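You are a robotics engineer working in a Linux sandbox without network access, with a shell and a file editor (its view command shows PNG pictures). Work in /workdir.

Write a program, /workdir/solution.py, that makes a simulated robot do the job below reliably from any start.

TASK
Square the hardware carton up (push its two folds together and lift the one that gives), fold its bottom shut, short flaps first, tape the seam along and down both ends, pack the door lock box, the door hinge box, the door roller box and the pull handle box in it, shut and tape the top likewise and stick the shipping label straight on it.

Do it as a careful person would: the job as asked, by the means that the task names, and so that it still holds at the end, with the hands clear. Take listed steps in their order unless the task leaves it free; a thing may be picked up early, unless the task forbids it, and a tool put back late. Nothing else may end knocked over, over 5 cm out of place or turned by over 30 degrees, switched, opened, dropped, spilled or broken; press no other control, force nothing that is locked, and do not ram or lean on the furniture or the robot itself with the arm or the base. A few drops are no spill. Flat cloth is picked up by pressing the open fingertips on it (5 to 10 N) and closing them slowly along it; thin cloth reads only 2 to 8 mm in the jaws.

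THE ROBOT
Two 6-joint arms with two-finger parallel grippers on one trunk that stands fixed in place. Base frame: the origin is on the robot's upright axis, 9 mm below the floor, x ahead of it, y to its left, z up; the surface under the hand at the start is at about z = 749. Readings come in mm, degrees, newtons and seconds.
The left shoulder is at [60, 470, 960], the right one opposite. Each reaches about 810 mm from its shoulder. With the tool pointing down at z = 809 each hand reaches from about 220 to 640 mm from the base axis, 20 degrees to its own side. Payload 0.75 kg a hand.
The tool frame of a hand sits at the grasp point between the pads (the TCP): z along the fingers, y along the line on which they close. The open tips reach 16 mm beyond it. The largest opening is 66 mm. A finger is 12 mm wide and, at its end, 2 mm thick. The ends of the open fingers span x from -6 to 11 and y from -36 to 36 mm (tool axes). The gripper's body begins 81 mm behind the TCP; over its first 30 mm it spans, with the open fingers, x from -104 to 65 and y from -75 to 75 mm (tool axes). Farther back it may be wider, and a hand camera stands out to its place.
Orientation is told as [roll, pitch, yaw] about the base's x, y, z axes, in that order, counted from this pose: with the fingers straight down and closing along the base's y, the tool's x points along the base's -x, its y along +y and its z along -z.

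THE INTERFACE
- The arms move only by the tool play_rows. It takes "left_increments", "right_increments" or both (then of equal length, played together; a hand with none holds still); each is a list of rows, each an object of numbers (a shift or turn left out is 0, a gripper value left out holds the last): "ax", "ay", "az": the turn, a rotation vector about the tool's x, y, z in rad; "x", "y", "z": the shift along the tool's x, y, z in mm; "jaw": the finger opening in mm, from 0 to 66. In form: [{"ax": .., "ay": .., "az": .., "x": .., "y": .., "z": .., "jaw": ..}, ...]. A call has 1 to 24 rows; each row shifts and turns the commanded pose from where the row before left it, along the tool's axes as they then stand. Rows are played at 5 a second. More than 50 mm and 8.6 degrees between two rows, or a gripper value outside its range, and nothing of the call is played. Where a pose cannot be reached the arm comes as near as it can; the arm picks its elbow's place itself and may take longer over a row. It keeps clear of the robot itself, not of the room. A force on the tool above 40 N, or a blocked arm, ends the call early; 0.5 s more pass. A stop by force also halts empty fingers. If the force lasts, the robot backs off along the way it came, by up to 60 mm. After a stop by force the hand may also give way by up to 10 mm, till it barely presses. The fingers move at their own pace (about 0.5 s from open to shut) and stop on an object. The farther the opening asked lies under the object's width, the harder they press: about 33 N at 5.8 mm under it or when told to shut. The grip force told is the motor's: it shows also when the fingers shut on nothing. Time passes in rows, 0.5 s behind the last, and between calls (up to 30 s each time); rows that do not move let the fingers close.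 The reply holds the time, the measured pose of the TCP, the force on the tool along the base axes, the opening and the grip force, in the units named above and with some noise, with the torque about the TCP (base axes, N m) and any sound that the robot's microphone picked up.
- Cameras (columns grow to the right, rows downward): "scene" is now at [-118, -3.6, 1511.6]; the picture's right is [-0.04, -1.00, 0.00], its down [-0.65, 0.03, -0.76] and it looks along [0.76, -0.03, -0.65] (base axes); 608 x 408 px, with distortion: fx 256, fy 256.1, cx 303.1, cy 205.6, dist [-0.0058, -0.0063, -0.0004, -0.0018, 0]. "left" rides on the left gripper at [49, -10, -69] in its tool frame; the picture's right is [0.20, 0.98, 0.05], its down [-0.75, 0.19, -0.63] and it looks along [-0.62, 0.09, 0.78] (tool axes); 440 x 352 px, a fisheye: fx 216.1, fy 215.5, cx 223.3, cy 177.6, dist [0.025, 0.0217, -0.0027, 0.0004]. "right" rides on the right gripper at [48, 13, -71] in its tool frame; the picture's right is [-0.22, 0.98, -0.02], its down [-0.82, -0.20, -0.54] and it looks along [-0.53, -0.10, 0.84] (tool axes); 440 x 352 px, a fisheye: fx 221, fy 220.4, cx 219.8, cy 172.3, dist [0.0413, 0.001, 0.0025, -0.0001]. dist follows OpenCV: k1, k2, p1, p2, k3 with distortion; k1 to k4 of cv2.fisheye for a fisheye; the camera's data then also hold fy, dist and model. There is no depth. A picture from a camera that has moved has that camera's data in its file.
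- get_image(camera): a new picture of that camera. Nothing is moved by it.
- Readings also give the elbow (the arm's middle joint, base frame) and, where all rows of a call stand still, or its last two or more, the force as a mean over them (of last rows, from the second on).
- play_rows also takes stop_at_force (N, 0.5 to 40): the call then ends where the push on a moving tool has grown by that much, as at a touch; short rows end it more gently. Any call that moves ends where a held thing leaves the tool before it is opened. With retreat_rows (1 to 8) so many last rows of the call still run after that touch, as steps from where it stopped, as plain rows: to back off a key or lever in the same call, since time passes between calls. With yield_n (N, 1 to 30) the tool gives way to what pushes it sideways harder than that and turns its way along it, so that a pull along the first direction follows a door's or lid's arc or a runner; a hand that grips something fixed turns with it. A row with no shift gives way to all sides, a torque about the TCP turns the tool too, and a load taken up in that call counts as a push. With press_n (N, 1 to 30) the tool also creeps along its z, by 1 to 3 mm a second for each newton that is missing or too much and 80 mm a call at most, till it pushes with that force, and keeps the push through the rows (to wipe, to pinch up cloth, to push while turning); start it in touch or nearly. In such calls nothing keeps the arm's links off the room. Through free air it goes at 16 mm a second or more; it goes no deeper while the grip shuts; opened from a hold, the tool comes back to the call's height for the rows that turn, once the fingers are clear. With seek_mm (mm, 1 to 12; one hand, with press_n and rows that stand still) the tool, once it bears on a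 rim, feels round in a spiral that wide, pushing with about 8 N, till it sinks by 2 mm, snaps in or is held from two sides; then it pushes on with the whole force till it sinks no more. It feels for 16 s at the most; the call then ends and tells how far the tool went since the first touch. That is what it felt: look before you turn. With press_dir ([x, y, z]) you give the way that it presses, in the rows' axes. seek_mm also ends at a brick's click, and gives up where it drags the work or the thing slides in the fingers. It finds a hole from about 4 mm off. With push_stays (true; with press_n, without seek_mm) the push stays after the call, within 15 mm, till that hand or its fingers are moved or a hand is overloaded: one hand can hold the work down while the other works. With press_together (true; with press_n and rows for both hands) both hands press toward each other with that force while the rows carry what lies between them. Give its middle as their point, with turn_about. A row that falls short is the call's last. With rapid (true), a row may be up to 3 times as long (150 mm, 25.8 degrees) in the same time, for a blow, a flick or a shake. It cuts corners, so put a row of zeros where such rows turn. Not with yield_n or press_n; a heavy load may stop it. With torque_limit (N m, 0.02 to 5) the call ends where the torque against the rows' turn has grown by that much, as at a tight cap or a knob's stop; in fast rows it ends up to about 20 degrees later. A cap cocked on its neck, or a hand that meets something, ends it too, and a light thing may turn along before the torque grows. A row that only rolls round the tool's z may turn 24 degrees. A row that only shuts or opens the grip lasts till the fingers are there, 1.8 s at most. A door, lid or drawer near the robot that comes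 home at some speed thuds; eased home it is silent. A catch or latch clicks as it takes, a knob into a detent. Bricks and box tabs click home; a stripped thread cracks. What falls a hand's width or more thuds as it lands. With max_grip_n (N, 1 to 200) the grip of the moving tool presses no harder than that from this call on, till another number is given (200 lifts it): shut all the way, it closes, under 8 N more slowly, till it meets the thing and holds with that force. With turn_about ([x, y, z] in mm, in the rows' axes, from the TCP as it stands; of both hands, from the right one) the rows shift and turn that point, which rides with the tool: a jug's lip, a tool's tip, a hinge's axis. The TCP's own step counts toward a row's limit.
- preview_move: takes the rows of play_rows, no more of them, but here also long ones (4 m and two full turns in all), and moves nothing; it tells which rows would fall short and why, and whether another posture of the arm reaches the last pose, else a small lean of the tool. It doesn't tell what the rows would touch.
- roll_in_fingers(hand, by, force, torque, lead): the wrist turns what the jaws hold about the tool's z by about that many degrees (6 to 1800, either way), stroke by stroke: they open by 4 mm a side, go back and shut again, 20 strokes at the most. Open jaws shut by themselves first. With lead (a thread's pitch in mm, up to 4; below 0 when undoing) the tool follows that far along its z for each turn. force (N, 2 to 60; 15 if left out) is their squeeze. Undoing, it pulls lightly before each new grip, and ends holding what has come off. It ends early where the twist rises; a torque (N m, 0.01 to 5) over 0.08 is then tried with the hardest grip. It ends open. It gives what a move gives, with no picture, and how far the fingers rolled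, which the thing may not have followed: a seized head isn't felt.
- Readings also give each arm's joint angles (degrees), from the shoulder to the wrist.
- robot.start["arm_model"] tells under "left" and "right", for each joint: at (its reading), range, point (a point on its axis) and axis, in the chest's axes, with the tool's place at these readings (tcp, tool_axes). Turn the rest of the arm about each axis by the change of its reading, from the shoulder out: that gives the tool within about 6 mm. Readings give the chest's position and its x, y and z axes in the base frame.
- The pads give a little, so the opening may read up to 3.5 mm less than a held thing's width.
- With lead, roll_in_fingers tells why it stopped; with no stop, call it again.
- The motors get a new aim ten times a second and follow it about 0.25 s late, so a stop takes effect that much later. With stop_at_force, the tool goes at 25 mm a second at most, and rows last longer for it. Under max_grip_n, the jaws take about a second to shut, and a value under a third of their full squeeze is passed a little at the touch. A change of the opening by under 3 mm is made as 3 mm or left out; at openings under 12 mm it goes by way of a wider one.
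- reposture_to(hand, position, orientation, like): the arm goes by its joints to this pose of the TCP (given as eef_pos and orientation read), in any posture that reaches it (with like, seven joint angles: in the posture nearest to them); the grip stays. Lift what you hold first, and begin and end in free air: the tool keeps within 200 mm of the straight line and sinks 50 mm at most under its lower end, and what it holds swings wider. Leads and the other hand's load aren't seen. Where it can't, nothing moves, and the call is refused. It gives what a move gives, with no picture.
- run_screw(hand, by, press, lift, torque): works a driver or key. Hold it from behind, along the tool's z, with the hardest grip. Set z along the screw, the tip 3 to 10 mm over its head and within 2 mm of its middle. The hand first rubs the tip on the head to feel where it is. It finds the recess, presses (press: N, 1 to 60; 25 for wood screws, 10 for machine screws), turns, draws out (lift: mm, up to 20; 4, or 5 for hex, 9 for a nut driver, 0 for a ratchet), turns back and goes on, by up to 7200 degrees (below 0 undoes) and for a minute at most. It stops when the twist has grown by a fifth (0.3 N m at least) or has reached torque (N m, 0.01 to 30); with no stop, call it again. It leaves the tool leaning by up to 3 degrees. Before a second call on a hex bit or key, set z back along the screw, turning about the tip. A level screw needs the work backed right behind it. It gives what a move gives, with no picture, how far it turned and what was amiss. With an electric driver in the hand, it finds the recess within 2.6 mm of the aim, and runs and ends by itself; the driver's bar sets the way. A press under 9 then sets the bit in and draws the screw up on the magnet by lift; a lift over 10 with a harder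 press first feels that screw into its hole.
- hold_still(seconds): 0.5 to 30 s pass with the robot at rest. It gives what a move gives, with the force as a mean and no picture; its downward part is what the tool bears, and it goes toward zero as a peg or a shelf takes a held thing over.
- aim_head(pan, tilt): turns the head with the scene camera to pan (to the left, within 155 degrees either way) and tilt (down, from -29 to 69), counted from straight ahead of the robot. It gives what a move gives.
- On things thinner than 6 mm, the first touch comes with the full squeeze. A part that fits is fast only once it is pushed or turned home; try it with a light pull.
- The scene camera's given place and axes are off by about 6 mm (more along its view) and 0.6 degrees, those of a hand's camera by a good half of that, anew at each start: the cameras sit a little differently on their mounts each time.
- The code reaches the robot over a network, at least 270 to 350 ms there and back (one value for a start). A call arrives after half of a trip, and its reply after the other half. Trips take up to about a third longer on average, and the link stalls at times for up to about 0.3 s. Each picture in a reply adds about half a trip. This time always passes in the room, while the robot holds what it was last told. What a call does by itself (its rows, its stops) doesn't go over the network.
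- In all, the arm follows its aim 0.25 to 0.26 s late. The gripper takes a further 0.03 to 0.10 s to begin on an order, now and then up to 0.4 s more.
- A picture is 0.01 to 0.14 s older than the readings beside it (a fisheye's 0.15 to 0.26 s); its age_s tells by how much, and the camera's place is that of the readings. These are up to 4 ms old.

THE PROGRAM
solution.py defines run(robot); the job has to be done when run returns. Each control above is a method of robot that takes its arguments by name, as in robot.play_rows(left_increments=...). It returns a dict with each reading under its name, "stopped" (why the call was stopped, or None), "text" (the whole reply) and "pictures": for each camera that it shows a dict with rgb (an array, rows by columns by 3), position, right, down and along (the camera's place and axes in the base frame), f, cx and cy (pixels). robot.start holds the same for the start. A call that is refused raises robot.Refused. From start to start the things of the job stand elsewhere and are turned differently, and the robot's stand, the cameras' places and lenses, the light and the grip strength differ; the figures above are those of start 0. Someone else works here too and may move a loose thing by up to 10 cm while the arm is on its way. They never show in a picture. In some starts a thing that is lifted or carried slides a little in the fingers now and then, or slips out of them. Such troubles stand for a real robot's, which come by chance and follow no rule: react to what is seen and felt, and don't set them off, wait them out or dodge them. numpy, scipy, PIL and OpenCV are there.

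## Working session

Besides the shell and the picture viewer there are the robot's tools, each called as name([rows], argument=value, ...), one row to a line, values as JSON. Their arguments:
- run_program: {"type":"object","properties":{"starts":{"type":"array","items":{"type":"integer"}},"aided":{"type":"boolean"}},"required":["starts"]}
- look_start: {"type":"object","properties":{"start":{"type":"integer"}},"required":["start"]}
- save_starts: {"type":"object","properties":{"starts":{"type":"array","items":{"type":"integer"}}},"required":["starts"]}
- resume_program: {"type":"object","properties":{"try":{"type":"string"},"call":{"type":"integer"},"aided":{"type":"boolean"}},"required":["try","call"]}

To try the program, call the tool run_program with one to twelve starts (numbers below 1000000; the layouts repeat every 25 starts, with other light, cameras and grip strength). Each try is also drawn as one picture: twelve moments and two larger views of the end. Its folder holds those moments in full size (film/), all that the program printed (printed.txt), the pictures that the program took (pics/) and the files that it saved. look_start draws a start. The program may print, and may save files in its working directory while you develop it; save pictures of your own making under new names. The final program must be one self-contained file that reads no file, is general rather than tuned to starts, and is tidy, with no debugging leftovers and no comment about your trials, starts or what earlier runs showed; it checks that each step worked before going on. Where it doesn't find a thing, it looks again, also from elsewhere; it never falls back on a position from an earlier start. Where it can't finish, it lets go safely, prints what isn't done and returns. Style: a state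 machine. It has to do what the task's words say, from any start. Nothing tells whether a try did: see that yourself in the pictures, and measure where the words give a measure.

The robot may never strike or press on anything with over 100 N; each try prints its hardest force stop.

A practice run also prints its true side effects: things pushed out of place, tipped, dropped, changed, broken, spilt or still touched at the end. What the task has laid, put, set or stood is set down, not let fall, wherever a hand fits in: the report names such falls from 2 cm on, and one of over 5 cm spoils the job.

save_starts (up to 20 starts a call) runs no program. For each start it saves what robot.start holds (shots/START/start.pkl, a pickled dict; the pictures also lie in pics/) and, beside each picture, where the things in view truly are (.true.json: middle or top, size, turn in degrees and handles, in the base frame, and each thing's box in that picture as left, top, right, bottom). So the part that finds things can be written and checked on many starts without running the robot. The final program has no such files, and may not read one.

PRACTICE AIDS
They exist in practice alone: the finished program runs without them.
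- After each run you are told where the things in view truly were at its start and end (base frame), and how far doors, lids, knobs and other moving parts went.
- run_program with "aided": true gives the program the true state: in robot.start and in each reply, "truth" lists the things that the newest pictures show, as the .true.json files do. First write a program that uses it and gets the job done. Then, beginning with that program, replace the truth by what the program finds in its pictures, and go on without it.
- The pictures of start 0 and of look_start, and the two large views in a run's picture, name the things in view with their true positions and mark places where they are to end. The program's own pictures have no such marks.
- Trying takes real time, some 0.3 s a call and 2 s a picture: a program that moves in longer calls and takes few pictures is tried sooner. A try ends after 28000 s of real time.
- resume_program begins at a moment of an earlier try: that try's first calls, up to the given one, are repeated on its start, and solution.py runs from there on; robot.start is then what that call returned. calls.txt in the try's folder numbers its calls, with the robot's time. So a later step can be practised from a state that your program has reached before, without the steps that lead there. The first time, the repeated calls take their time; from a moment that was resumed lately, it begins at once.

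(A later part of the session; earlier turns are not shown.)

View /workdir/v/a.png

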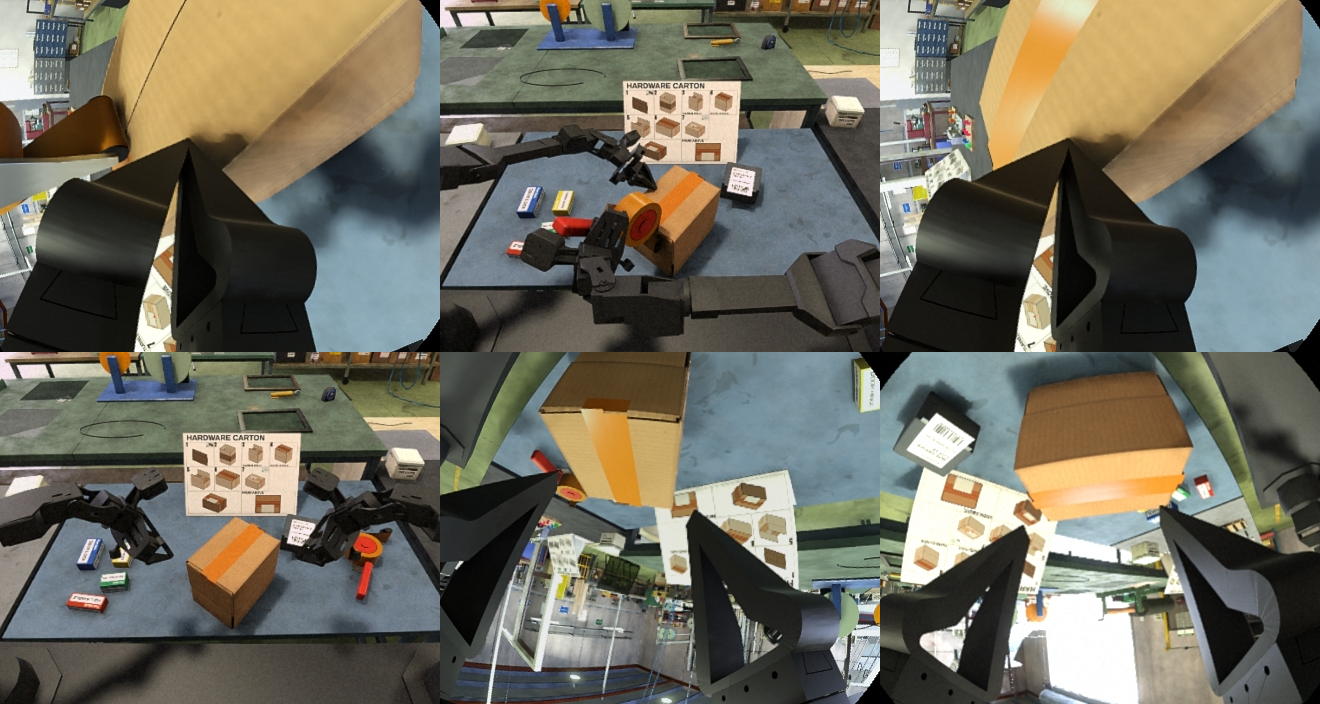

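```bash
cd /workdir && wc -l src/* && cat src/a_geometry.py src/d_scene.py
```

```text
  159 src/a_geometry.py
  155 src/b_arm.py
   98 src/c_camera.py
   50 src/d_scene.py
  147 src/e_body.py
  176 src/f_paths.py
  365 src/g_job.py
  108 src/z_harness.py
 1258 total
"""Squares up a carton, tapes its bottom, packs four boxes, tapes the top and labels it.

The robot first calibrates its joints and cameras from its own pictures. Things are then found by fitting their
outlines to the pictures, and a state machine (class Job) does the work step by step, checking each step.
Units are mm, degrees and newtons, in the base frame.
"""
import itertools
import math
from collections import namedtuple

import cv2
import numpy as np
from scipy.spatial.distance import cdist
from scipy.spatial.transform import Rotation

LEFT, RIGHT, SCENE = "left", "right", "scene"
HANDS = (LEFT, RIGHT)


# ---------------------------------------------------------------------------------------------------- geometry

def vec(*values):
    return np.array(values, float)


UP = vec(0, 0, 1)
TOOL_DOWN = np.diag([-1.0, 1.0, -1.0])


def cos(angle):
    return math.cos(math.radians(angle))


def sin(angle):
    return math.sin(math.radians(angle))


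def atan2(y, x):
    return math.degrees(math.atan2(y, x))


def wrap(angle, period=360):
    return (angle + period / 2) % period - period / 2


def norm(v):
    return float(np.linalg.norm(v))


def unit(v):
    return np.asarray(v, float) / norm(v)


def level(heading):
    return vec(cos(heading), sin(heading), 0)


def heading_of(v):
    return atan2(v[1], v[0])


def about_x(angle):
    c, s = cos(angle), sin(angle)
    return np.array([[1, 0, 0], [0, c, -s], [0, s, c]])


def about_y(angle):
    c, s = cos(angle), sin(angle)
    return np.array([[c, 0, s], [0, 1, 0], [-s, 0, c]])


def about_z(angle):
    c, s = cos(angle), sin(angle)
    return np.array([[c, -s, 0], [s, c, 0], [0, 0, 1]])


def from_rotvec(degrees):
    return cv2.Rodrigues(np.radians(degrees))[0]


def to_rotvec(R):
    return Rotation.from_matrix(R).as_rotvec(degrees=True)


def pointing(heading, pitch, roll=0):
    """Tool axes for fingers that point along `heading`, `pitch` below level. At roll 0 the camera is underneath."""
    return about_z(heading) @ about_y(pitch - 90) @ TOOL_DOWN @ about_z(roll)


class Aim(namedtuple("Aim", "p R jaw force speed rows", defaults=(None, None, None, 1))):
    """A pose for the tool, with the opening and the force that the hand is to exert there."""

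    def shifted(self, shift, **changes):
        return self._replace(p=self.p + shift, **{"force": None, "speed": None, "rows": 1, **changes})

    def but(self, **changes):
        return self._replace(**changes)


def blend(a, b, t):
    return a[0] + (b[0] - a[0]) * t, a[1] @ from_rotvec(to_rotvec(a[1].T @ b[1]) * t)


class Spot(namedtuple("Spot", "p yaw")):
    """An upright frame: a point and a heading."""

    @property
    def x(self):
        return level(self.yaw)

    @property
    def y(self):
        return level(self.yaw + 90)

    def turned(self, angle):
        return Spot(self.p, self.yaw + angle)

    def at(self, x, y, z):
        return self.world(vec(x, y, z))

    def world(self, points):
        return self.p + np.asarray(points, float) @ about_z(self.yaw).T

    def local(self, points):
        return (points - self.p) @ about_z(self.yaw)

    def apart(self, other, radius=100):
        """How far a thing of this radius moves, at most, between the two spots."""
        return norm(self.p - other.p) + radius * abs(math.radians(wrap(self.yaw - other.yaw, 180)))


class Block(namedtuple("Block", "spot length width height")):
    """An obstacle that stands on its spot."""

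    def distance(self, points):
        local = self.spot.local(points)
        beyond = np.c_[abs(local[:, :2]), local[:, 2]] - (self.length / 2, self.width / 2, self.height)
        return np.linalg.norm(np.maximum(beyond, 0), axis=1) + np.minimum(beyond.max(1), 0)

    def footprint(self, step=20):
        sides = (np.linspace(-size / 2, size / 2, int(size / step) + 2) for size in (self.length, self.width))
        return self.spot.world([(x, y, 0) for x, y in itertools.product(*sides)])


def clearance(points, blocks):
    return min((block.distance(points).min() for block in blocks), default=math.inf)



def first_good(choices, merit, enough):
    """The first choice that is good enough, or else the best."""
    best, best_merit = None, -math.inf
    for choice in choices:
        value = merit(choice)
        if value >= enough:
            return choice
        if value > best_merit:
            best, best_merit = choice, value
    return best


# ------------------------------------------------------------------------------------------------------ things

LENGTH, WIDTH, FLAP, CARD = 213.6, 153.6, 76.0, 3.6     # between the middles of the carton's walls
SHORT_HINGE, LONG_HINGE = 47.0, 50.5                    # from the middle of the walls to the flaps' creases
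SHUT_END, OPEN_END = LONG_HINGE + CARD / 2, LONG_HINGE + FLAP
FLAT_HEIGHT = 9.0
BOXES = {"door hinge box": (86, 50, 30), "door lock box": (112, 52, 36),
         "door roller box": (74, 46, 38), "pull handle box": (104, 42, 28)}
# The gun's frame sits in its roller: x toward the nose, y toward the blade, z along the roller.
ROLLER_RADIUS, GUN_THICKNESS, GUN_WEIGHT = 12.5, 58.0, 4.3
GUN_MIDDLE, GUN_GRIP, GUN_MASS_CENTRE = vec(-141, 50, 0), vec(-185, 33, -13), vec(-116, 50, 0)
LABEL_LENGTH, LABEL_WIDTH = 114.0, 76.0


class Scene:
    """Where the things are."""

    def __init__(self):
        self.bench = None
        self.boxes = {}
        self.flat = self.tube = self.carton = self.gun = self.label = self.leaflet = None

    def on_bench(self, spot, x=0, y=0):
        return Spot(vec(*spot.at(x, y, 0)[:2], self.bench), spot.yaw)

    def fixtures(self):
        """What has to stay where it is."""
        return [Block(Spot(vec(0, 0, 0), 0), 360, 1400, 833), self.leaflet,
                Block(self.on_bench(self.label, 14), 146, 124, 77)]

    def gun_block(self):
        return Block(self.on_bench(self.gun, *GUN_MIDDLE[:2]), 310, 128, GUN_THICKNESS)

    def carton_block(self):
        if self.carton:
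            return Block(self.on_bench(self.carton), LENGTH + 10, WIDTH + 10, self.carton.p[2] - self.bench + self.rise)
        if self.tube:
            return Block(self.on_bench(self.tube), LENGTH + 30, 2 * OPEN_END, WIDTH + CARD)
        return flat_block(self.flat)

    def obstacles(self, *skip):
        things = {"bench": Block(Spot(vec(0, 0, 0), 0), 4000, 4000, self.bench), "gun": self.gun_block(),
                  "carton": self.carton_block(), **self.boxes}
        return self.fixtures() + [block for name, block in things.items() if name not in skip]


def flat_block(flat):
    return Block(flat, LENGTH + WIDTH, 2 * OPEN_END, FLAT_HEIGHT)
```

```bash
cd /workdir && cat src/f_paths.py
```

```text
# ------------------------------------------------------------------------------------------------------- paths

SIDES = {LEFT: 1, RIGHT: -1}


def watching(point, heading, distance=340, pitch=40):
    """The aim from which a hand's camera sees a point just below the fingers."""
    R = pointing(heading, pitch + 15)
    return Aim(point - distance * pointing(heading, pitch)[:, 2] - R @ (49, 0, -70), R, OPEN)


def sliding(flat, goal):
    """Both hands press on the flat carton and take it along."""
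    turn, paths = wrap(goal.yaw - flat.yaw), {}
    for hand, side in SIDES.items():
        R = pointing(-55 * side, 55)
        points = [flat.p + (goal.p - flat.p) * t + 90 * level(90 * side + turn * (t - 0.5)) + 7 * UP for t in (0, 0.5, 1)]
        pull = 1.8 * unit(points[2] - points[0]) - 7 * UP
        paths[hand] = [tip_at(points[0] + 50 * UP, R), tip_at(points[0] + 8 * UP, R),
                       tip_at(points[0], R, force=-7 * UP, rows=3), tip_at(points[0], R, force=pull),
                       *(tip_at(point, R, force=pull, speed=60) for point in points[1:]),
                       tip_at(points[2], R, force=-7 * UP, rows=2), tip_at(points[2] + 50 * UP, R, rows=3)]
    return paths


def squaring(flat, angle):
    """The left hand holds the lower layer at its edge; the right pushes the other fold toward it and lifts it.

    Returns the paths that take hold, that bend the creases to `angle`, and that let go.
    """
    front = Spot(flat.at(-WIDTH / 2, 0, 0), flat.yaw)

    def holding(y, z, force=0, **more):
        return tip_at(front.at(25, y, z), pointing(flat.yaw + 90, 45, 90), 0, -force * UP, **more)

    def lifting(a, radius=143, z=1.5, push=4, **more):
        R = pointing(np.interp(a, (70, 140), (flat.yaw + 180, 86)), np.interp(a, (60, 140), (65, 30)), 90)
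        return pad_at(front.at(105 + radius * cos(a), 0, z + radius * sin(a)), R, UP, OPEN,
                      -push * max(0, cos(a)) * flat.x, **more)

    take = {LEFT: [holding(-145, 50), holding(-145, 6), holding(-114, 6, speed=40), holding(-114, 3, 12, rows=4)],
            RIGHT: [lifting(0, 175, 60, 0), lifting(0, 175, 8, 0), None, lifting(0, 172, 1, 0), lifting(0, 147, 1, speed=30)]}
    bend = {RIGHT: [lifting(a, speed=90) for a in (5, 10, 20, *range(30, int(angle), 15), angle)]}
    leave = {RIGHT: [lifting(a, radius, push=0) for a, radius in ((120, 148), (105, 155), (90, 165), (75, 200), (60, 260))],
             LEFT: [None] * 4 + [holding(-150, 35)]}
    return take, bend, leave


def standing_up(tube, goal, slant, swing):
    """The left hand pinches the upper bottom flap of the lying tube and stands it on its top flaps."""
    middle = tube.at(0, 0, (WIDTH + CARD) / 2)
    grip = np.array([[-cos(slant), 0, sin(slant)], [sin(slant), 0, cos(slant)], [0, 1, 0]])

    def holding(t, back=0, jaw=0, lift=0, **more):
        R = about_z(tube.yaw + wrap(goal.yaw - tube.yaw) * t + swing * sin(180 * t)) @ about_x(-90 * t)
        p = middle + (goal.p - middle) * t
        p[2] = tube.p[2] + (WIDTH + CARD) / 2 * cos(90 * t) + OPEN_END * sin(90 * t) + lift
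        return Aim(p + R @ (vec(-0.3 * slant, -107, WIDTH / 2) - back * grip[:, 2]), R @ grip, jaw, **more)

    take = [holding(0, 70, 40), holding(0, 0, 40, speed=60), holding(0, rows=4)]
    carry = [*(holding(t, lift=45 - 25 * t, speed=90) for t in np.linspace(0, 1, 8)), holding(1, speed=30)]
    return take, carry, [holding(1, 0, 40, rows=3), holding(1, 60, 40, 30)]


def at_folds(carton, skew, force=0, out=0, up=0, **more):
    """The half-open fingers of each hand straddle one of the two corners that were the flat carton's folds."""
    across = level(carton.yaw + 90 + skew)
    diagonal, span = (LENGTH + 6) * carton.x + (WIDTH + 6) * across, 40 * across - 19 * carton.x
    aims = {}
    for hand, side in SIDES.items():
        heading = heading_of(span) - 90 * side
        point = carton.at(0, 0, up - 20) + side * (40 * across + 19 * carton.x - diagonal) / 2 - out * level(heading)
        aims[hand] = tip_at(point, pointing(heading, 25), norm(span), side * force * unit(diagonal), **more)
    return aims


def on_short_flap(carton, hand, angle, out=0, up=0, effort=1.0):
    """A pad lies on the outside of the short flap on that hand's side, which is folded by `angle`."""
    side = SIDES[hand]
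    inward = side * carton.x * cos(angle) - UP * sin(angle)
    lean = 12 * (hand == RIGHT)
    point = carton.at(-side * (LENGTH / 2 + out - 46 * sin(angle)), lean, SHORT_HINGE + 46 * cos(angle) + up) - 2 * inward
    R = from_rotvec(lean * carton.x) @ pointing(carton.yaw + 90 - 90 * side, np.interp(angle, (30, 90, 120), (56, 62, 72)), 90)
    R = from_rotvec(lean * np.interp(angle, (0, 45), (2, 0)) * carton.x) @ R
    return pad_at(point, R, side * carton.x, np.interp(angle, (40, 80), (60, 0)),
                  inward * effort * np.interp(angle, (0, 15, 120), (0, 3, 8)))


def facing(carton, hand):
    """The carton's frame as a hand meets it: y leads from the long wall on that hand's side to the other."""
    return carton.turned(180 * (hand == LEFT))


def over_long_flap(carton, hand, angle, force=0, up=0, beyond=16, push=(0, 0)):
    """The shut fingers lie across the edge of the long flap on that hand's side, their tips `beyond` it."""
    own = facing(carton, hand)
    edge = own.at(25, FLAP * sin(angle) - WIDTH / 2, SHUT_END + 1 + FLAP * cos(angle) + up)
    heading, pitch = own.yaw + np.interp(angle, (45, 90), (115, 108)), np.interp(angle, (0, 50, 90), (12, 22, 31))
    return tip_at(edge + beyond * pointing(heading, pitch - 20)[:, 2], pointing(heading, pitch, -90 * SIDES[hand]), 0,
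                  push[0] * own.x + push[1] * own.y - force * UP)


def on_top(carton, hand, x, y, force=0, up=0, push=0, **more):
    """The shut fingers press on the carton from that hand's side, and push it along the seam."""
    own = facing(carton, hand)
    return tip_at(own.at(x, y, SHUT_END + 1 + up), pointing(own.yaw + 110, 36, -90 * SIDES[hand]), 0,
                  push * own.x - force * UP, **more)


class GunHold(namedtuple("GunHold", "p R")):
    """The pose of the gun in the tool frame."""

    def aim(self, roller, R, force=(0, 0, 0), **more):
        tool = R @ self.R.T
        return Aim(roller - tool @ self.p, tool, 0, np.r_[force, np.cross(tool @ self.p / 1000, force)], **more)

    def outline(self):
        corners = itertools.product((13, -160), (-13, 115), (-GUN_THICKNESS / 2, GUN_THICKNESS / 2))
        return [self.p + self.R @ corner for corner in corners]


SWIVEL = 40
GUN_HOLD = GunHold(TIP * UP - about_z(180) @ about_y(SWIVEL - 180) @ GUN_GRIP, about_z(180) @ about_y(SWIVEL - 180))


def raising_gun(gun, steepness):
    """The handle is raised about the nose. It swivels between the pads, which then hold it over a greater length."""
    nose = vec(0, 0, -GUN_THICKNESS / 2)
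    return [tip_at(gun.world(nose + about_y(steepness * t) @ (GUN_GRIP - nose) + ROLLER_RADIUS * sin(steepness * t) * UP),
                   pointing(gun.yaw, 90 + (steepness - SWIVEL) * t, 180)) for t in np.linspace(0, 1, 5)]


def rolling(carton, hold, x, drop, face, slope, force=0, away=0, lift=0, **more):
    """The roller bears on the seam's line at x, `drop` below the top: on the first wall (-90), the top or the last (90).

    The handle leads, `slope` off the upright.
    """
    way = facing(carton, LEFT)
    normal = way.x * sin(face) + UP * cos(face)
    R = np.c_[-way.x * sin(slope) - UP * cos(slope), -way.x * cos(slope) + UP * sin(slope), way.y]
    return hold.aim(way.at(x, 0, SHUT_END - drop) + (ROLLER_RADIUS + away) * normal, R,
                    lift * UP - force * normal, **more)


def clasping(carton, force=0, out=0, up=0, roll=0, **more):
    """The open fingertips of both hands bear on the end walls of the carton, which is turned over by `roll`."""
    turn = from_rotvec(carton.x * roll)
    return {hand: tip_at(carton.at(-side * (LENGTH / 2 + 4 + out), 0, up) - 12 * turn @ UP,
                         turn @ pointing(carton.yaw + 90 - 90 * side, 24 * cos(roll)), OPEN, side * force * carton.x, **more)
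            for hand, side in SIDES.items()}


def beside_long_flaps(carton, face, angle, force=0, away=0, up=0):
    """A hand lies against each long flap, on its outer (1) or inner (-1) face. The flaps are folded by `angle`."""
    aims = {}
    for hand, side in SIDES.items():
        push = face * (side * carton.y * cos(angle) - UP * sin(angle))
        point = carton.at(0, side * (56 * sin(angle) - WIDTH / 2), LONG_HINGE + 56 * cos(angle) + up)
        aims[hand] = tip_at(point - (7 + away) * push, pointing(carton.yaw + 90 - 86 * side, 50, 180), 0, force * push)
    return aims


def gripping(box, R, depth, jaw, back=0, **more):
    """The fingertips are `depth` below the top of the box, either side of it."""
    return tip_at(box.spot.at(0, 0, box.height - depth) - back * R[:, 2], R, jaw, **more)


def held_corners(box, depth):
    return [vec(x * box.length, y * box.width, TIP + box.height - depth) for x in (-0.5, 0.5) for y in (-0.5, 0.5)]


def together(steps):
    """Turns a list of steps, each with aims for some hands, into a path for each hand."""
    return {hand: [step.get(hand) for step in steps] for hand in HANDS if any(hand in step for step in steps)}
```

```bash
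cd /workdir && cat src/g_job.py
```

```text
# --------------------------------------------------------------------------------------------------------- job

CALIBRATION_POSTURES = (
    (0, -30, 120, -16, 60, 29), (-50, -14, 110, 3, 54, 14), (-58, 0, 120, 49, 48, -62), (-39, 19, 89, 2, 67, 71),
    (-25, 17, 85, 2, 58, 154), (-15, 27, 73, 0, 70, 65), (7, 18, 86, -41, 78, 97), (0, 0, 110, -4, 75, 22),
    (-29, 14, 74, 0, 87, -89), (-32, 4, 112, -20, 32, -118), (-35, 12, 110, -75, -35, -35), (-26, -7, 83, 0, 84, -36))
REST_POSTURE = (12, -25, 105, 0, 85, 12)
TAIL = 50                                   # length of the tape on each end wall
WORK_PLACE = Spot(vec(385, -5, 0), -38)     # where both hands reach all round the carton


class Job:
    """The state machine. Each state is a method that returns the next one, or raises a Setback."""

    def __init__(self, robot):
        self.body, self.scene = Body(robot), Scene()
        self.state = "calibrate"
        self.end = "bottom"
        self.squaring_place = self.hold = None
        self.overbend = 135
        self.packed = []

    def run(self):
        while self.state:
            self.step()

    def step(self):
        self.state = getattr(self, self.state)()

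    # ---- helpers

    def take_posture(self, posture):
        body = self.body
        body.swing({hand: body.between(hand, [vec(*posture) * vec(arm.side, 1, 1, arm.side, 1, arm.side)])
                    for hand, arm in body.arms.items()}, dict.fromkeys(HANDS, 0))

    def travel(self, *stages, carried=(), skip=()):
        """Takes the hands of the first stage to its beginning, in postures that suit all the stages."""
        paths = {hand: [aim for stage in stages for aim in stage.get(hand, [])] for hand in stages[0]}
        self.body.travel(paths, self.scene.obstacles(*skip), carried)

    def rest(self, *hands):
        self.travel({hand: [Aim(vec(340, 440 * SIDES[hand], 1000), TOOL_DOWN)] for hand in hands})

    def watch(self, point, hands=HANDS, **options):
        """Pictures of a point from the head and from the given hands."""
        self.travel({hand: [watching(point, heading_of(point - self.body.arms[hand].shoulder), **options)] for hand in hands})
        return self.body.look(SCENE, *hands)

    def margin(self, paths, blocks):
        """How far paths keep from the joints' limits (degrees) and from obstacles (mm), whichever is less."""
        least = math.inf
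        for hand, aims in paths.items():
            aims = [aim for aim in aims if aim]
            least = min(least, clearance(np.vstack([hand_points(aim, aim.jaw) for aim in aims]), blocks))
            if least > -20:
                least = min(least, self.body.arms[hand].best_ease(aims))
        return least

    def work_place(self, height):
        return Spot(WORK_PLACE.p + (self.scene.bench + height) * UP, WORK_PLACE.yaw)

    def watch_carton(self, hands=HANDS):
        return self.scene.find_carton(self.watch(self.scene.carton.p, hands))

    # ---- getting ready

    def calibrate(self):
        body, views = self.body, []
        body.call("aim_head", pan=0, tilt=45)
        for hand in HANDS:
            body.anchor(hand)
        for posture in (*CALIBRATION_POSTURES, REST_POSTURE):
            self.take_posture(posture)
            views += body.look(*HANDS)
        views += body.look(SCENE)
        if calibrate(views, body.arms, body.mounts) < 800:
            raise Setback("the pictures do not fit together")
        self.scene.survey(views)
        return "plan_squaring"

    def way_of_flat(self, goal):
        flat = self.scene.flat
        return [flat_block(Spot(flat.p + (goal.p - flat.p) * t, flat.yaw + wrap(goal.yaw - flat.yaw) * t))
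                for t in np.linspace(0, 1, 5)]

    def needed_room(self, goal):
        """The parts of the bench that the carton and the hands pass over."""
        return [*self.way_of_flat(goal)[1:], Block(Spot(goal.at(10, 0, 0), goal.yaw), 490, 270, 50),
                Block(Spot(goal.at(-52, -160, 0), goal.yaw), 90, 130, 50), Block(self.work_place(0), 370, 340, 50)]

    def in_the_way(self, goal):
        room = self.needed_room(goal)
        return [name for name, box in self.scene.boxes.items() if clearance(box.footprint(), room) < 5]

    def plan_squaring(self):
        scene, fixed = self.scene, [*self.scene.fixtures(), self.scene.gun_block()]

        def effort(goal):
            return (norm(goal.p - scene.flat.p) / 2 + abs(wrap(goal.yaw - scene.flat.yaw)) + abs(goal.p[1]) / 2
                    + 80 * len(self.in_the_way(goal)))

        def margin(goal):
            gaps = [clearance(block.footprint(), fixed) for block in self.way_of_flat(goal)]
            take, bend, _ = squaring(goal, 140)
            room = min(gaps[-1] - 5, min(gaps) - min(gaps[0], 12) + 12)
            return room - 10 if room < 0 else self.margin({LEFT: take[LEFT], RIGHT: take[RIGHT] + bend[RIGHT]}, fixed)

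        goals = [Spot(vec(x, y, scene.bench), yaw) for x in range(415, 515, 15) for y in range(-60, 170, 20)
                 for yaw in range(-118, -80, 7)]
        self.squaring_place = first_good(sorted(goals, key=effort), margin, 8)
        return "make_room"

    def make_room(self):
        names = self.in_the_way(self.squaring_place)
        if not names:
            return "slide_flat"
        name = max(names, key=lambda other: self.scene.boxes[other].spot.p[1])
        self.park(name, self.needed_room(self.squaring_place))
        return "make_room"

    # ---- boxes

    def plan_grip(self, name, hands, tilts, depth):
        """The hand and the tool axes for taking a box, as upright as reach and room allow."""
        box, others = self.scene.boxes[name], self.scene.obstacles(name, "bench")
        grips = []
        for hand, tilt in itertools.product(hands, tilts):
            outward = heading_of(box.spot.p - self.body.arms[hand].shoulder)
            along = pointing(outward, 90 - tilt)[:, 2]
            for turn in (0, 180):
                across = level(outward + wrap(box.spot.yaw - outward, 180) + turn + 90)
                camera_side = unit(np.cross(across, along))
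                grips.append((hand, np.c_[camera_side, np.cross(along, camera_side), along]))

        def margin(grip):
            return self.margin({grip[0]: [gripping(box, grip[1], depth, box.width + 8, back) for back in (60, 0)]}, others)

        grip = first_good(grips, margin, 3)
        return (*grip, margin(grip))

    def take_box(self, name, hand, R, depth):
        """Lifts a box off the bench. Returns False if it has to be planned anew, since the box lies elsewhere."""
        body, box = self.body, self.scene.boxes[name]
        jaw = min(OPEN, box.width + 16)
        self.travel({hand: [gripping(box, R, depth, OPEN, 75), gripping(box, R, depth, jaw)]})
        seen = self.scene.find_box(name, body.look(SCENE, hand))
        if seen.spot.apart(box.spot, 50) > 15:
            return False
        R = about_z(wrap(seen.spot.yaw - box.spot.yaw, 180)) @ R
        grip = gripping(seen, R, depth, jaw, speed=60)
        body.move({hand: [gripping(seen, R, depth, jaw, 35), grip, grip.but(rows=2), grip.but(jaw=0, rows=6)]}, max_grip_n=22)
        body.move({hand: [grip.shifted(25 * UP, jaw=0, speed=40), grip.shifted(70 * UP - 10 * R[:, 2], jaw=0)]})
        if abs(body.gap(hand) - box.width) > 8:
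            raise Setback(f"the {name} is not between the fingers")
        return True

    def park(self, name, keep_clear):
        """Sets a box down where it is out of the way and easy for the left hand to take."""
        body, scene = self.body, self.scene
        depth = scene.boxes[name].height * 0.55
        hand, R, _ = self.plan_grip(name, HANDS, (0, 8, 16, 24, 30, 36), depth)
        box, others = scene.boxes[name], scene.obstacles(name, "bench")
        # Between the pads the box keeps its tilt about the line on which they close, and no other.
        tilt = math.degrees(math.asin(R[2, 0]))

        def path(place):
            R = pointing(place.spot.yaw, 90 + tilt)
            down = gripping(place, R, depth + 1, 0, speed=40)
            return [gripping(place, R, depth - 70, 0), gripping(place, R, depth - 12, 0), down,
                    down.but(jaw=box.width + 8, rows=3), gripping(place, R, depth, box.width + 8, 70)]

        def cost(place):
            outline = place._replace(width=place.width + 30).footprint()
            return (norm(place.spot.p[:2] - (440, 340)) / 8 - min(clearance(outline, others), 40)
                    + 300 * (clearance(outline, others) < 10) + 100 * (clearance(outline, keep_clear) < 10))

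        places = sorted((box._replace(spot=Spot(vec(x, y, scene.bench), yaw)) for x in range(330, 611, 35)
                         for y in range(250, 461, 35) for yaw in (0, -45, -90, 45)), key=cost)
        if hand == RIGHT:
            places = [box._replace(spot=Spot(scene.flat.at(x, y, FLAT_HEIGHT), 55)) for x in (-120, -80, -40) for y in (-60, 0)]
        aims = path(first_good(places, lambda place: self.margin({hand: path(place)}, others), 3))
        if self.take_box(name, hand, R, depth):
            self.travel({hand: aims}, carried=held_corners(box, depth), skip=[name])
            body.move({hand: aims})
            scene.boxes[name] = box._replace(spot=Spot(aims[2].p + TIP * aims[2].R[:, 2] - (box.height - depth - 1) * UP,
                                                       heading_of(aims[2].R[:, 1]) - 90))
            scene.find_box(name, body.look(SCENE, hand))

    # ---- squaring up

    def slide_flat(self):
        goal = self.squaring_place
        flat = self.scene.find_flat(self.watch(self.scene.flat.p, pitch=55))
        turn = wrap(goal.yaw - flat.yaw)
        if norm(goal.p - flat.p) < 12 and abs(turn) < 4:
            return "square"
        part = 35 / max(35, abs(turn))
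        paths = sliding(flat, Spot(flat.p + (goal.p - flat.p) * part, flat.yaw + turn * part))
        self.travel(paths)
        self.body.move(paths)
        return "slide_flat"

    def square(self):
        body, scene = self.body, self.scene
        take, bend, leave = squaring(scene.flat, self.overbend)
        self.travel(take, bend, leave)
        body.move(take, 80)
        body.move(bend)
        body.wait(8)
        body.move(leave)
        scene.tube = scene.on_bench(scene.flat, -WIDTH / 2)
        return "stand_up"

    def stand_up(self):
        body, scene = self.body, self.scene
        tube, goal = scene.find_tube(self.watch(scene.tube.at(0, 0, WIDTH / 2))), self.work_place(OPEN_END)
        take, carry, leave = max((standing_up(tube, goal, slant, swing) for slant in (10, 20, 32) for swing in (-20, 0, 20)),
                                 key=lambda stages: self.margin({LEFT: sum(stages, [])}, scene.fixtures()))
        self.rest(RIGHT)
        self.travel({LEFT: take + carry})
        body.move({LEFT: take}, max_grip_n=200)
        if body.gap(LEFT) < 0.7:
            raise Setback("the flap is not between the fingers")
        body.move({LEFT: carry})
        body.move({LEFT: leave})
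        scene.carton, scene.rise = goal, OPEN_END
        return "true_up"

    def true_up(self):
        """Pushed a little past square, the creases spring back to where they were set."""
        carton, goal, skew = self.watch_carton(), self.work_place(OPEN_END), self.scene.skew
        if skew > -30.5 and carton.apart(goal) < 135:
            return "fold_short_flaps"
        paths = together([at_folds(carton, skew, out=60, up=30), at_folds(carton, skew, out=30), at_folds(carton, skew, speed=40),
                          at_folds(carton, skew, 1.5), at_folds(goal, 10, 2.5, rows=10, speed=40), at_folds(goal, 10, 2.5, rows=4),
                          at_folds(goal, 0, rows=5), at_folds(goal, 0, out=40, speed=50), at_folds(goal, 0, out=60, up=30)])
        self.travel(paths)
        self.body.move(paths)
        return "true_up"

    # ---- shutting and taping

    def fold_short_flaps(self):
        body, carton = self.body, self.scene.carton
        most = {LEFT: 100 if self.packed else 124, RIGHT: 124}
        paths = {hand: [on_short_flap(carton, hand, 0, 30, 45), on_short_flap(carton, hand, 0, 18).but(speed=100),
                        *(on_short_flap(carton, hand, min(angle, most[hand])) for angle in range(0, 121, 15)),
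                        on_short_flap(carton, hand, most[hand], effort=1.5 if most[hand] > 120 else 1)] for hand in HANDS}
        self.travel(paths)
        body.move(paths, 50)
        body.wait(8)
        paths = {hand: [on_short_flap(carton, hand, min(110, most[hand]), effort=0.5),
                        on_short_flap(carton, hand, 95, effort=0.3)] for hand in HANDS}
        paths[RIGHT] += [on_short_flap(carton, RIGHT, 70, 0, 15, 0), on_short_flap(carton, RIGHT, 0, 0, 60, 0)]
        body.move(paths, 80)
        return "fold_long_flaps"

    def begin_long_flap(self, carton, hand):
        path = {hand: [over_long_flap(carton, hand, 0, up=25, beyond=-25), over_long_flap(carton, hand, 0, up=12).but(speed=100),
                       *(over_long_flap(carton, hand, angle, 7, push=(0, 1)) for angle in (3, 15, 30, 45))]}
        rest = [over_long_flap(carton, hand, angle, force) for angle, force in ((60, 6), (75, 6), (90, 12))]
        self.travel(path, {hand: rest})
        self.body.move(path, 40)
        return rest

    def fold_long_flaps(self):
        body, scene = self.body, self.scene
        carton = self.watch_carton([RIGHT])
        rest = self.begin_long_flap(carton, RIGHT)
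        body.move({LEFT: [body.aim(LEFT).shifted(120 * UP - 70 * carton.x, speed=120)], RIGHT: [None, *rest]}, 40)
        body.move({RIGHT: [over_long_flap(carton, RIGHT, 75), over_long_flap(carton, RIGHT, 55),
                           over_long_flap(carton, RIGHT, 48, up=12), on_top(carton, RIGHT, 25, -30, up=60),
                           on_top(carton, RIGHT, 25, -27, 5), on_top(carton, RIGHT, 25, -27, 12, rows=3)]}, 60)
        first, carton = carton, self.watch_carton([LEFT])
        body.move({LEFT: self.begin_long_flap(carton, LEFT)}, 40)
        body.move({LEFT: [over_long_flap(carton, LEFT, 90, 14)],
                   RIGHT: [on_top(first, RIGHT, 25, -27, rows=3), on_top(first, RIGHT, 25, -27, up=20),
                           on_top(first, RIGHT, 45, -80, up=70, speed=150)]}, 40)
        scene.rise = SHUT_END
        self.watch_carton([RIGHT])
        return "take_gun"

    def gun_path(self, gun):
        grip = Spot(gun.world(GUN_GRIP), gun.yaw)
        paths = (raising_gun(Spot(grip.turned(turn).world(-GUN_GRIP), gun.yaw + turn), steepness)
                 for turn in (0, 5, -5, 10, -10) for steepness in (50, SWIVEL))
        return first_good(paths, lambda aims: self.margin({RIGHT: [*aims, aims[-1].shifted(40 * UP)]}, self.scene.fixtures()), 2)

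    def take_gun(self):
        body, scene = self.body, self.scene
        gun = scene.gun
        path = self.gun_path(gun)
        self.travel({RIGHT: [path[0].shifted(110 * UP, jaw=OPEN), *path]})
        if scene.find_gun(body.look(SCENE, RIGHT)).apart(gun) > 20:
            return "take_gun"
        grip, *rise = self.gun_path(scene.gun)
        self.travel({RIGHT: [grip.shifted(90 * UP, jaw=50), grip, *rise]})
        body.move({RIGHT: [grip.shifted(40 * UP, jaw=50), grip.but(jaw=50, speed=60), grip.but(rows=7)]}, max_grip_n=10)
        if not 17 < body.gap(RIGHT) < 28:
            raise Setback("the tape gun's handle is not between the fingers")
        body.move({RIGHT: rise}, 70)
        body.move({RIGHT: [rise[-1].but(rows=3)]}, max_grip_n=200)
        self.hold = GUN_HOLD
        body.arms[RIGHT].load = GUN_WEIGHT, self.hold.p + self.hold.R @ GUN_MASS_CENTRE
        body.move({RIGHT: [rise[-1].shifted(40 * UP)]}, 70)
        return "tape"

    def tape(self):
        body, scene = self.body, self.scene
        carton, edge = scene.carton, (LENGTH + CARD) / 2
        pressing = body.aim(LEFT)

        def roll(*where, **how):
            return rolling(carton, self.hold, *where, **how)

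        def stages():
            first = [roll(-edge, -50, -90, 20, away=25), roll(-edge, TAIL, -90, 8, away=20, speed=80), roll(-edge, TAIL, -90, 6),
                     roll(-edge, TAIL, -90, 6, 4, rows=4), roll(-edge, 0, -90, 10, 4, lift=5),
                     roll(-edge, -15, -90, 12, 3, lift=5), roll(6 - edge, -3, 0, 15, lift=3, rows=3),
                     roll(16 - edge, 0, 0, 15, rows=2), roll(22 - edge, 0, 0, 15, 5, rows=2), roll(-55, 0, 0, 20, 7)]
            rest = [*(roll(edge, 0, face, 48, 4, rows=2) for face in (0, 30, 60, 90)), roll(edge, TAIL, 90, 48, 4)]
            cut = [roll(edge, TAIL, 90, slope, 4) for slope in (40, 32, 24, 16)]
            return first, rest, cut

        first, rest, cut = stages()
        self.travel({RIGHT: [*first, *rest, *cut]}, carried=self.hold.outline(), skip=["gun"])
        self.hold = scene.find_hold(body.look(SCENE, *HANDS), body.pose(RIGHT), self.hold)
        first, rest, cut = stages()
        body.move({RIGHT: first[:2]})
        body.look(SCENE, *HANDS)
        body.move({RIGHT: first[2:4], LEFT: [None, pressing.but(force=2 * carton.x - 14 * UP)]}, 30)
        for aim in first[4:8]:
            body.move({RIGHT: [aim]}, 30)
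        body.move({RIGHT: first[8:], LEFT: [None, pressing.but(force=-14 * UP)]}, 30)
        body.move({LEFT: [pressing.but(rows=2), pressing.shifted(15 * UP), on_top(carton, LEFT, 0, -55, up=15),
                          on_top(carton, LEFT, 0, -55, 12, rows=4)]}, 60)
        body.look(SCENE, *HANDS)
        body.move({RIGHT: rest[:1]}, 40)
        body.move({RIGHT: rest[1:3], LEFT: [None, on_top(carton, LEFT, 0, -55, 14, push=2)]}, 30)
        body.move({RIGHT: rest[3:4]}, 30)
        body.move({RIGHT: rest[4:]}, 30)
        body.look(SCENE, *HANDS)
        for aim in cut:
            body.move({RIGHT: [aim]}, 60)
        body.move({RIGHT: [roll(edge, TAIL, 90, 16, away=35), roll(edge, -30, 90, 5, away=40)]}, 60)
        body.move({LEFT: [on_top(carton, LEFT, 0, -55, rows=2), on_top(carton, LEFT, 0, -70, up=60)]})
        return "put_gun_back"

    def put_gun_back(self):
        body, scene = self.body, self.scene
        top, *sink = self.gun_path(scene.gun)[::-1]
        self.travel({RIGHT: [top.shifted(40 * UP), top, *sink]}, carried=self.hold.outline(), skip=["gun"])
        body.move({RIGHT: [top.shifted(15 * UP), top.but(speed=30)]})
        body.arms[RIGHT].load = self.hold = None
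        body.move({RIGHT: [top.but(rows=3), *sink]}, 70, max_grip_n=10)
        body.move({RIGHT: [sink[-1].but(jaw=50, rows=4), sink[-1].shifted(110 * UP, jaw=OPEN)]}, max_grip_n=200)
        scene.find_gun(body.look(SCENE, RIGHT))
        return "check_tape"

    def check_tape(self):
        self.watch_carton()
        return "stick_label" if self.packed else "turn_over"
```

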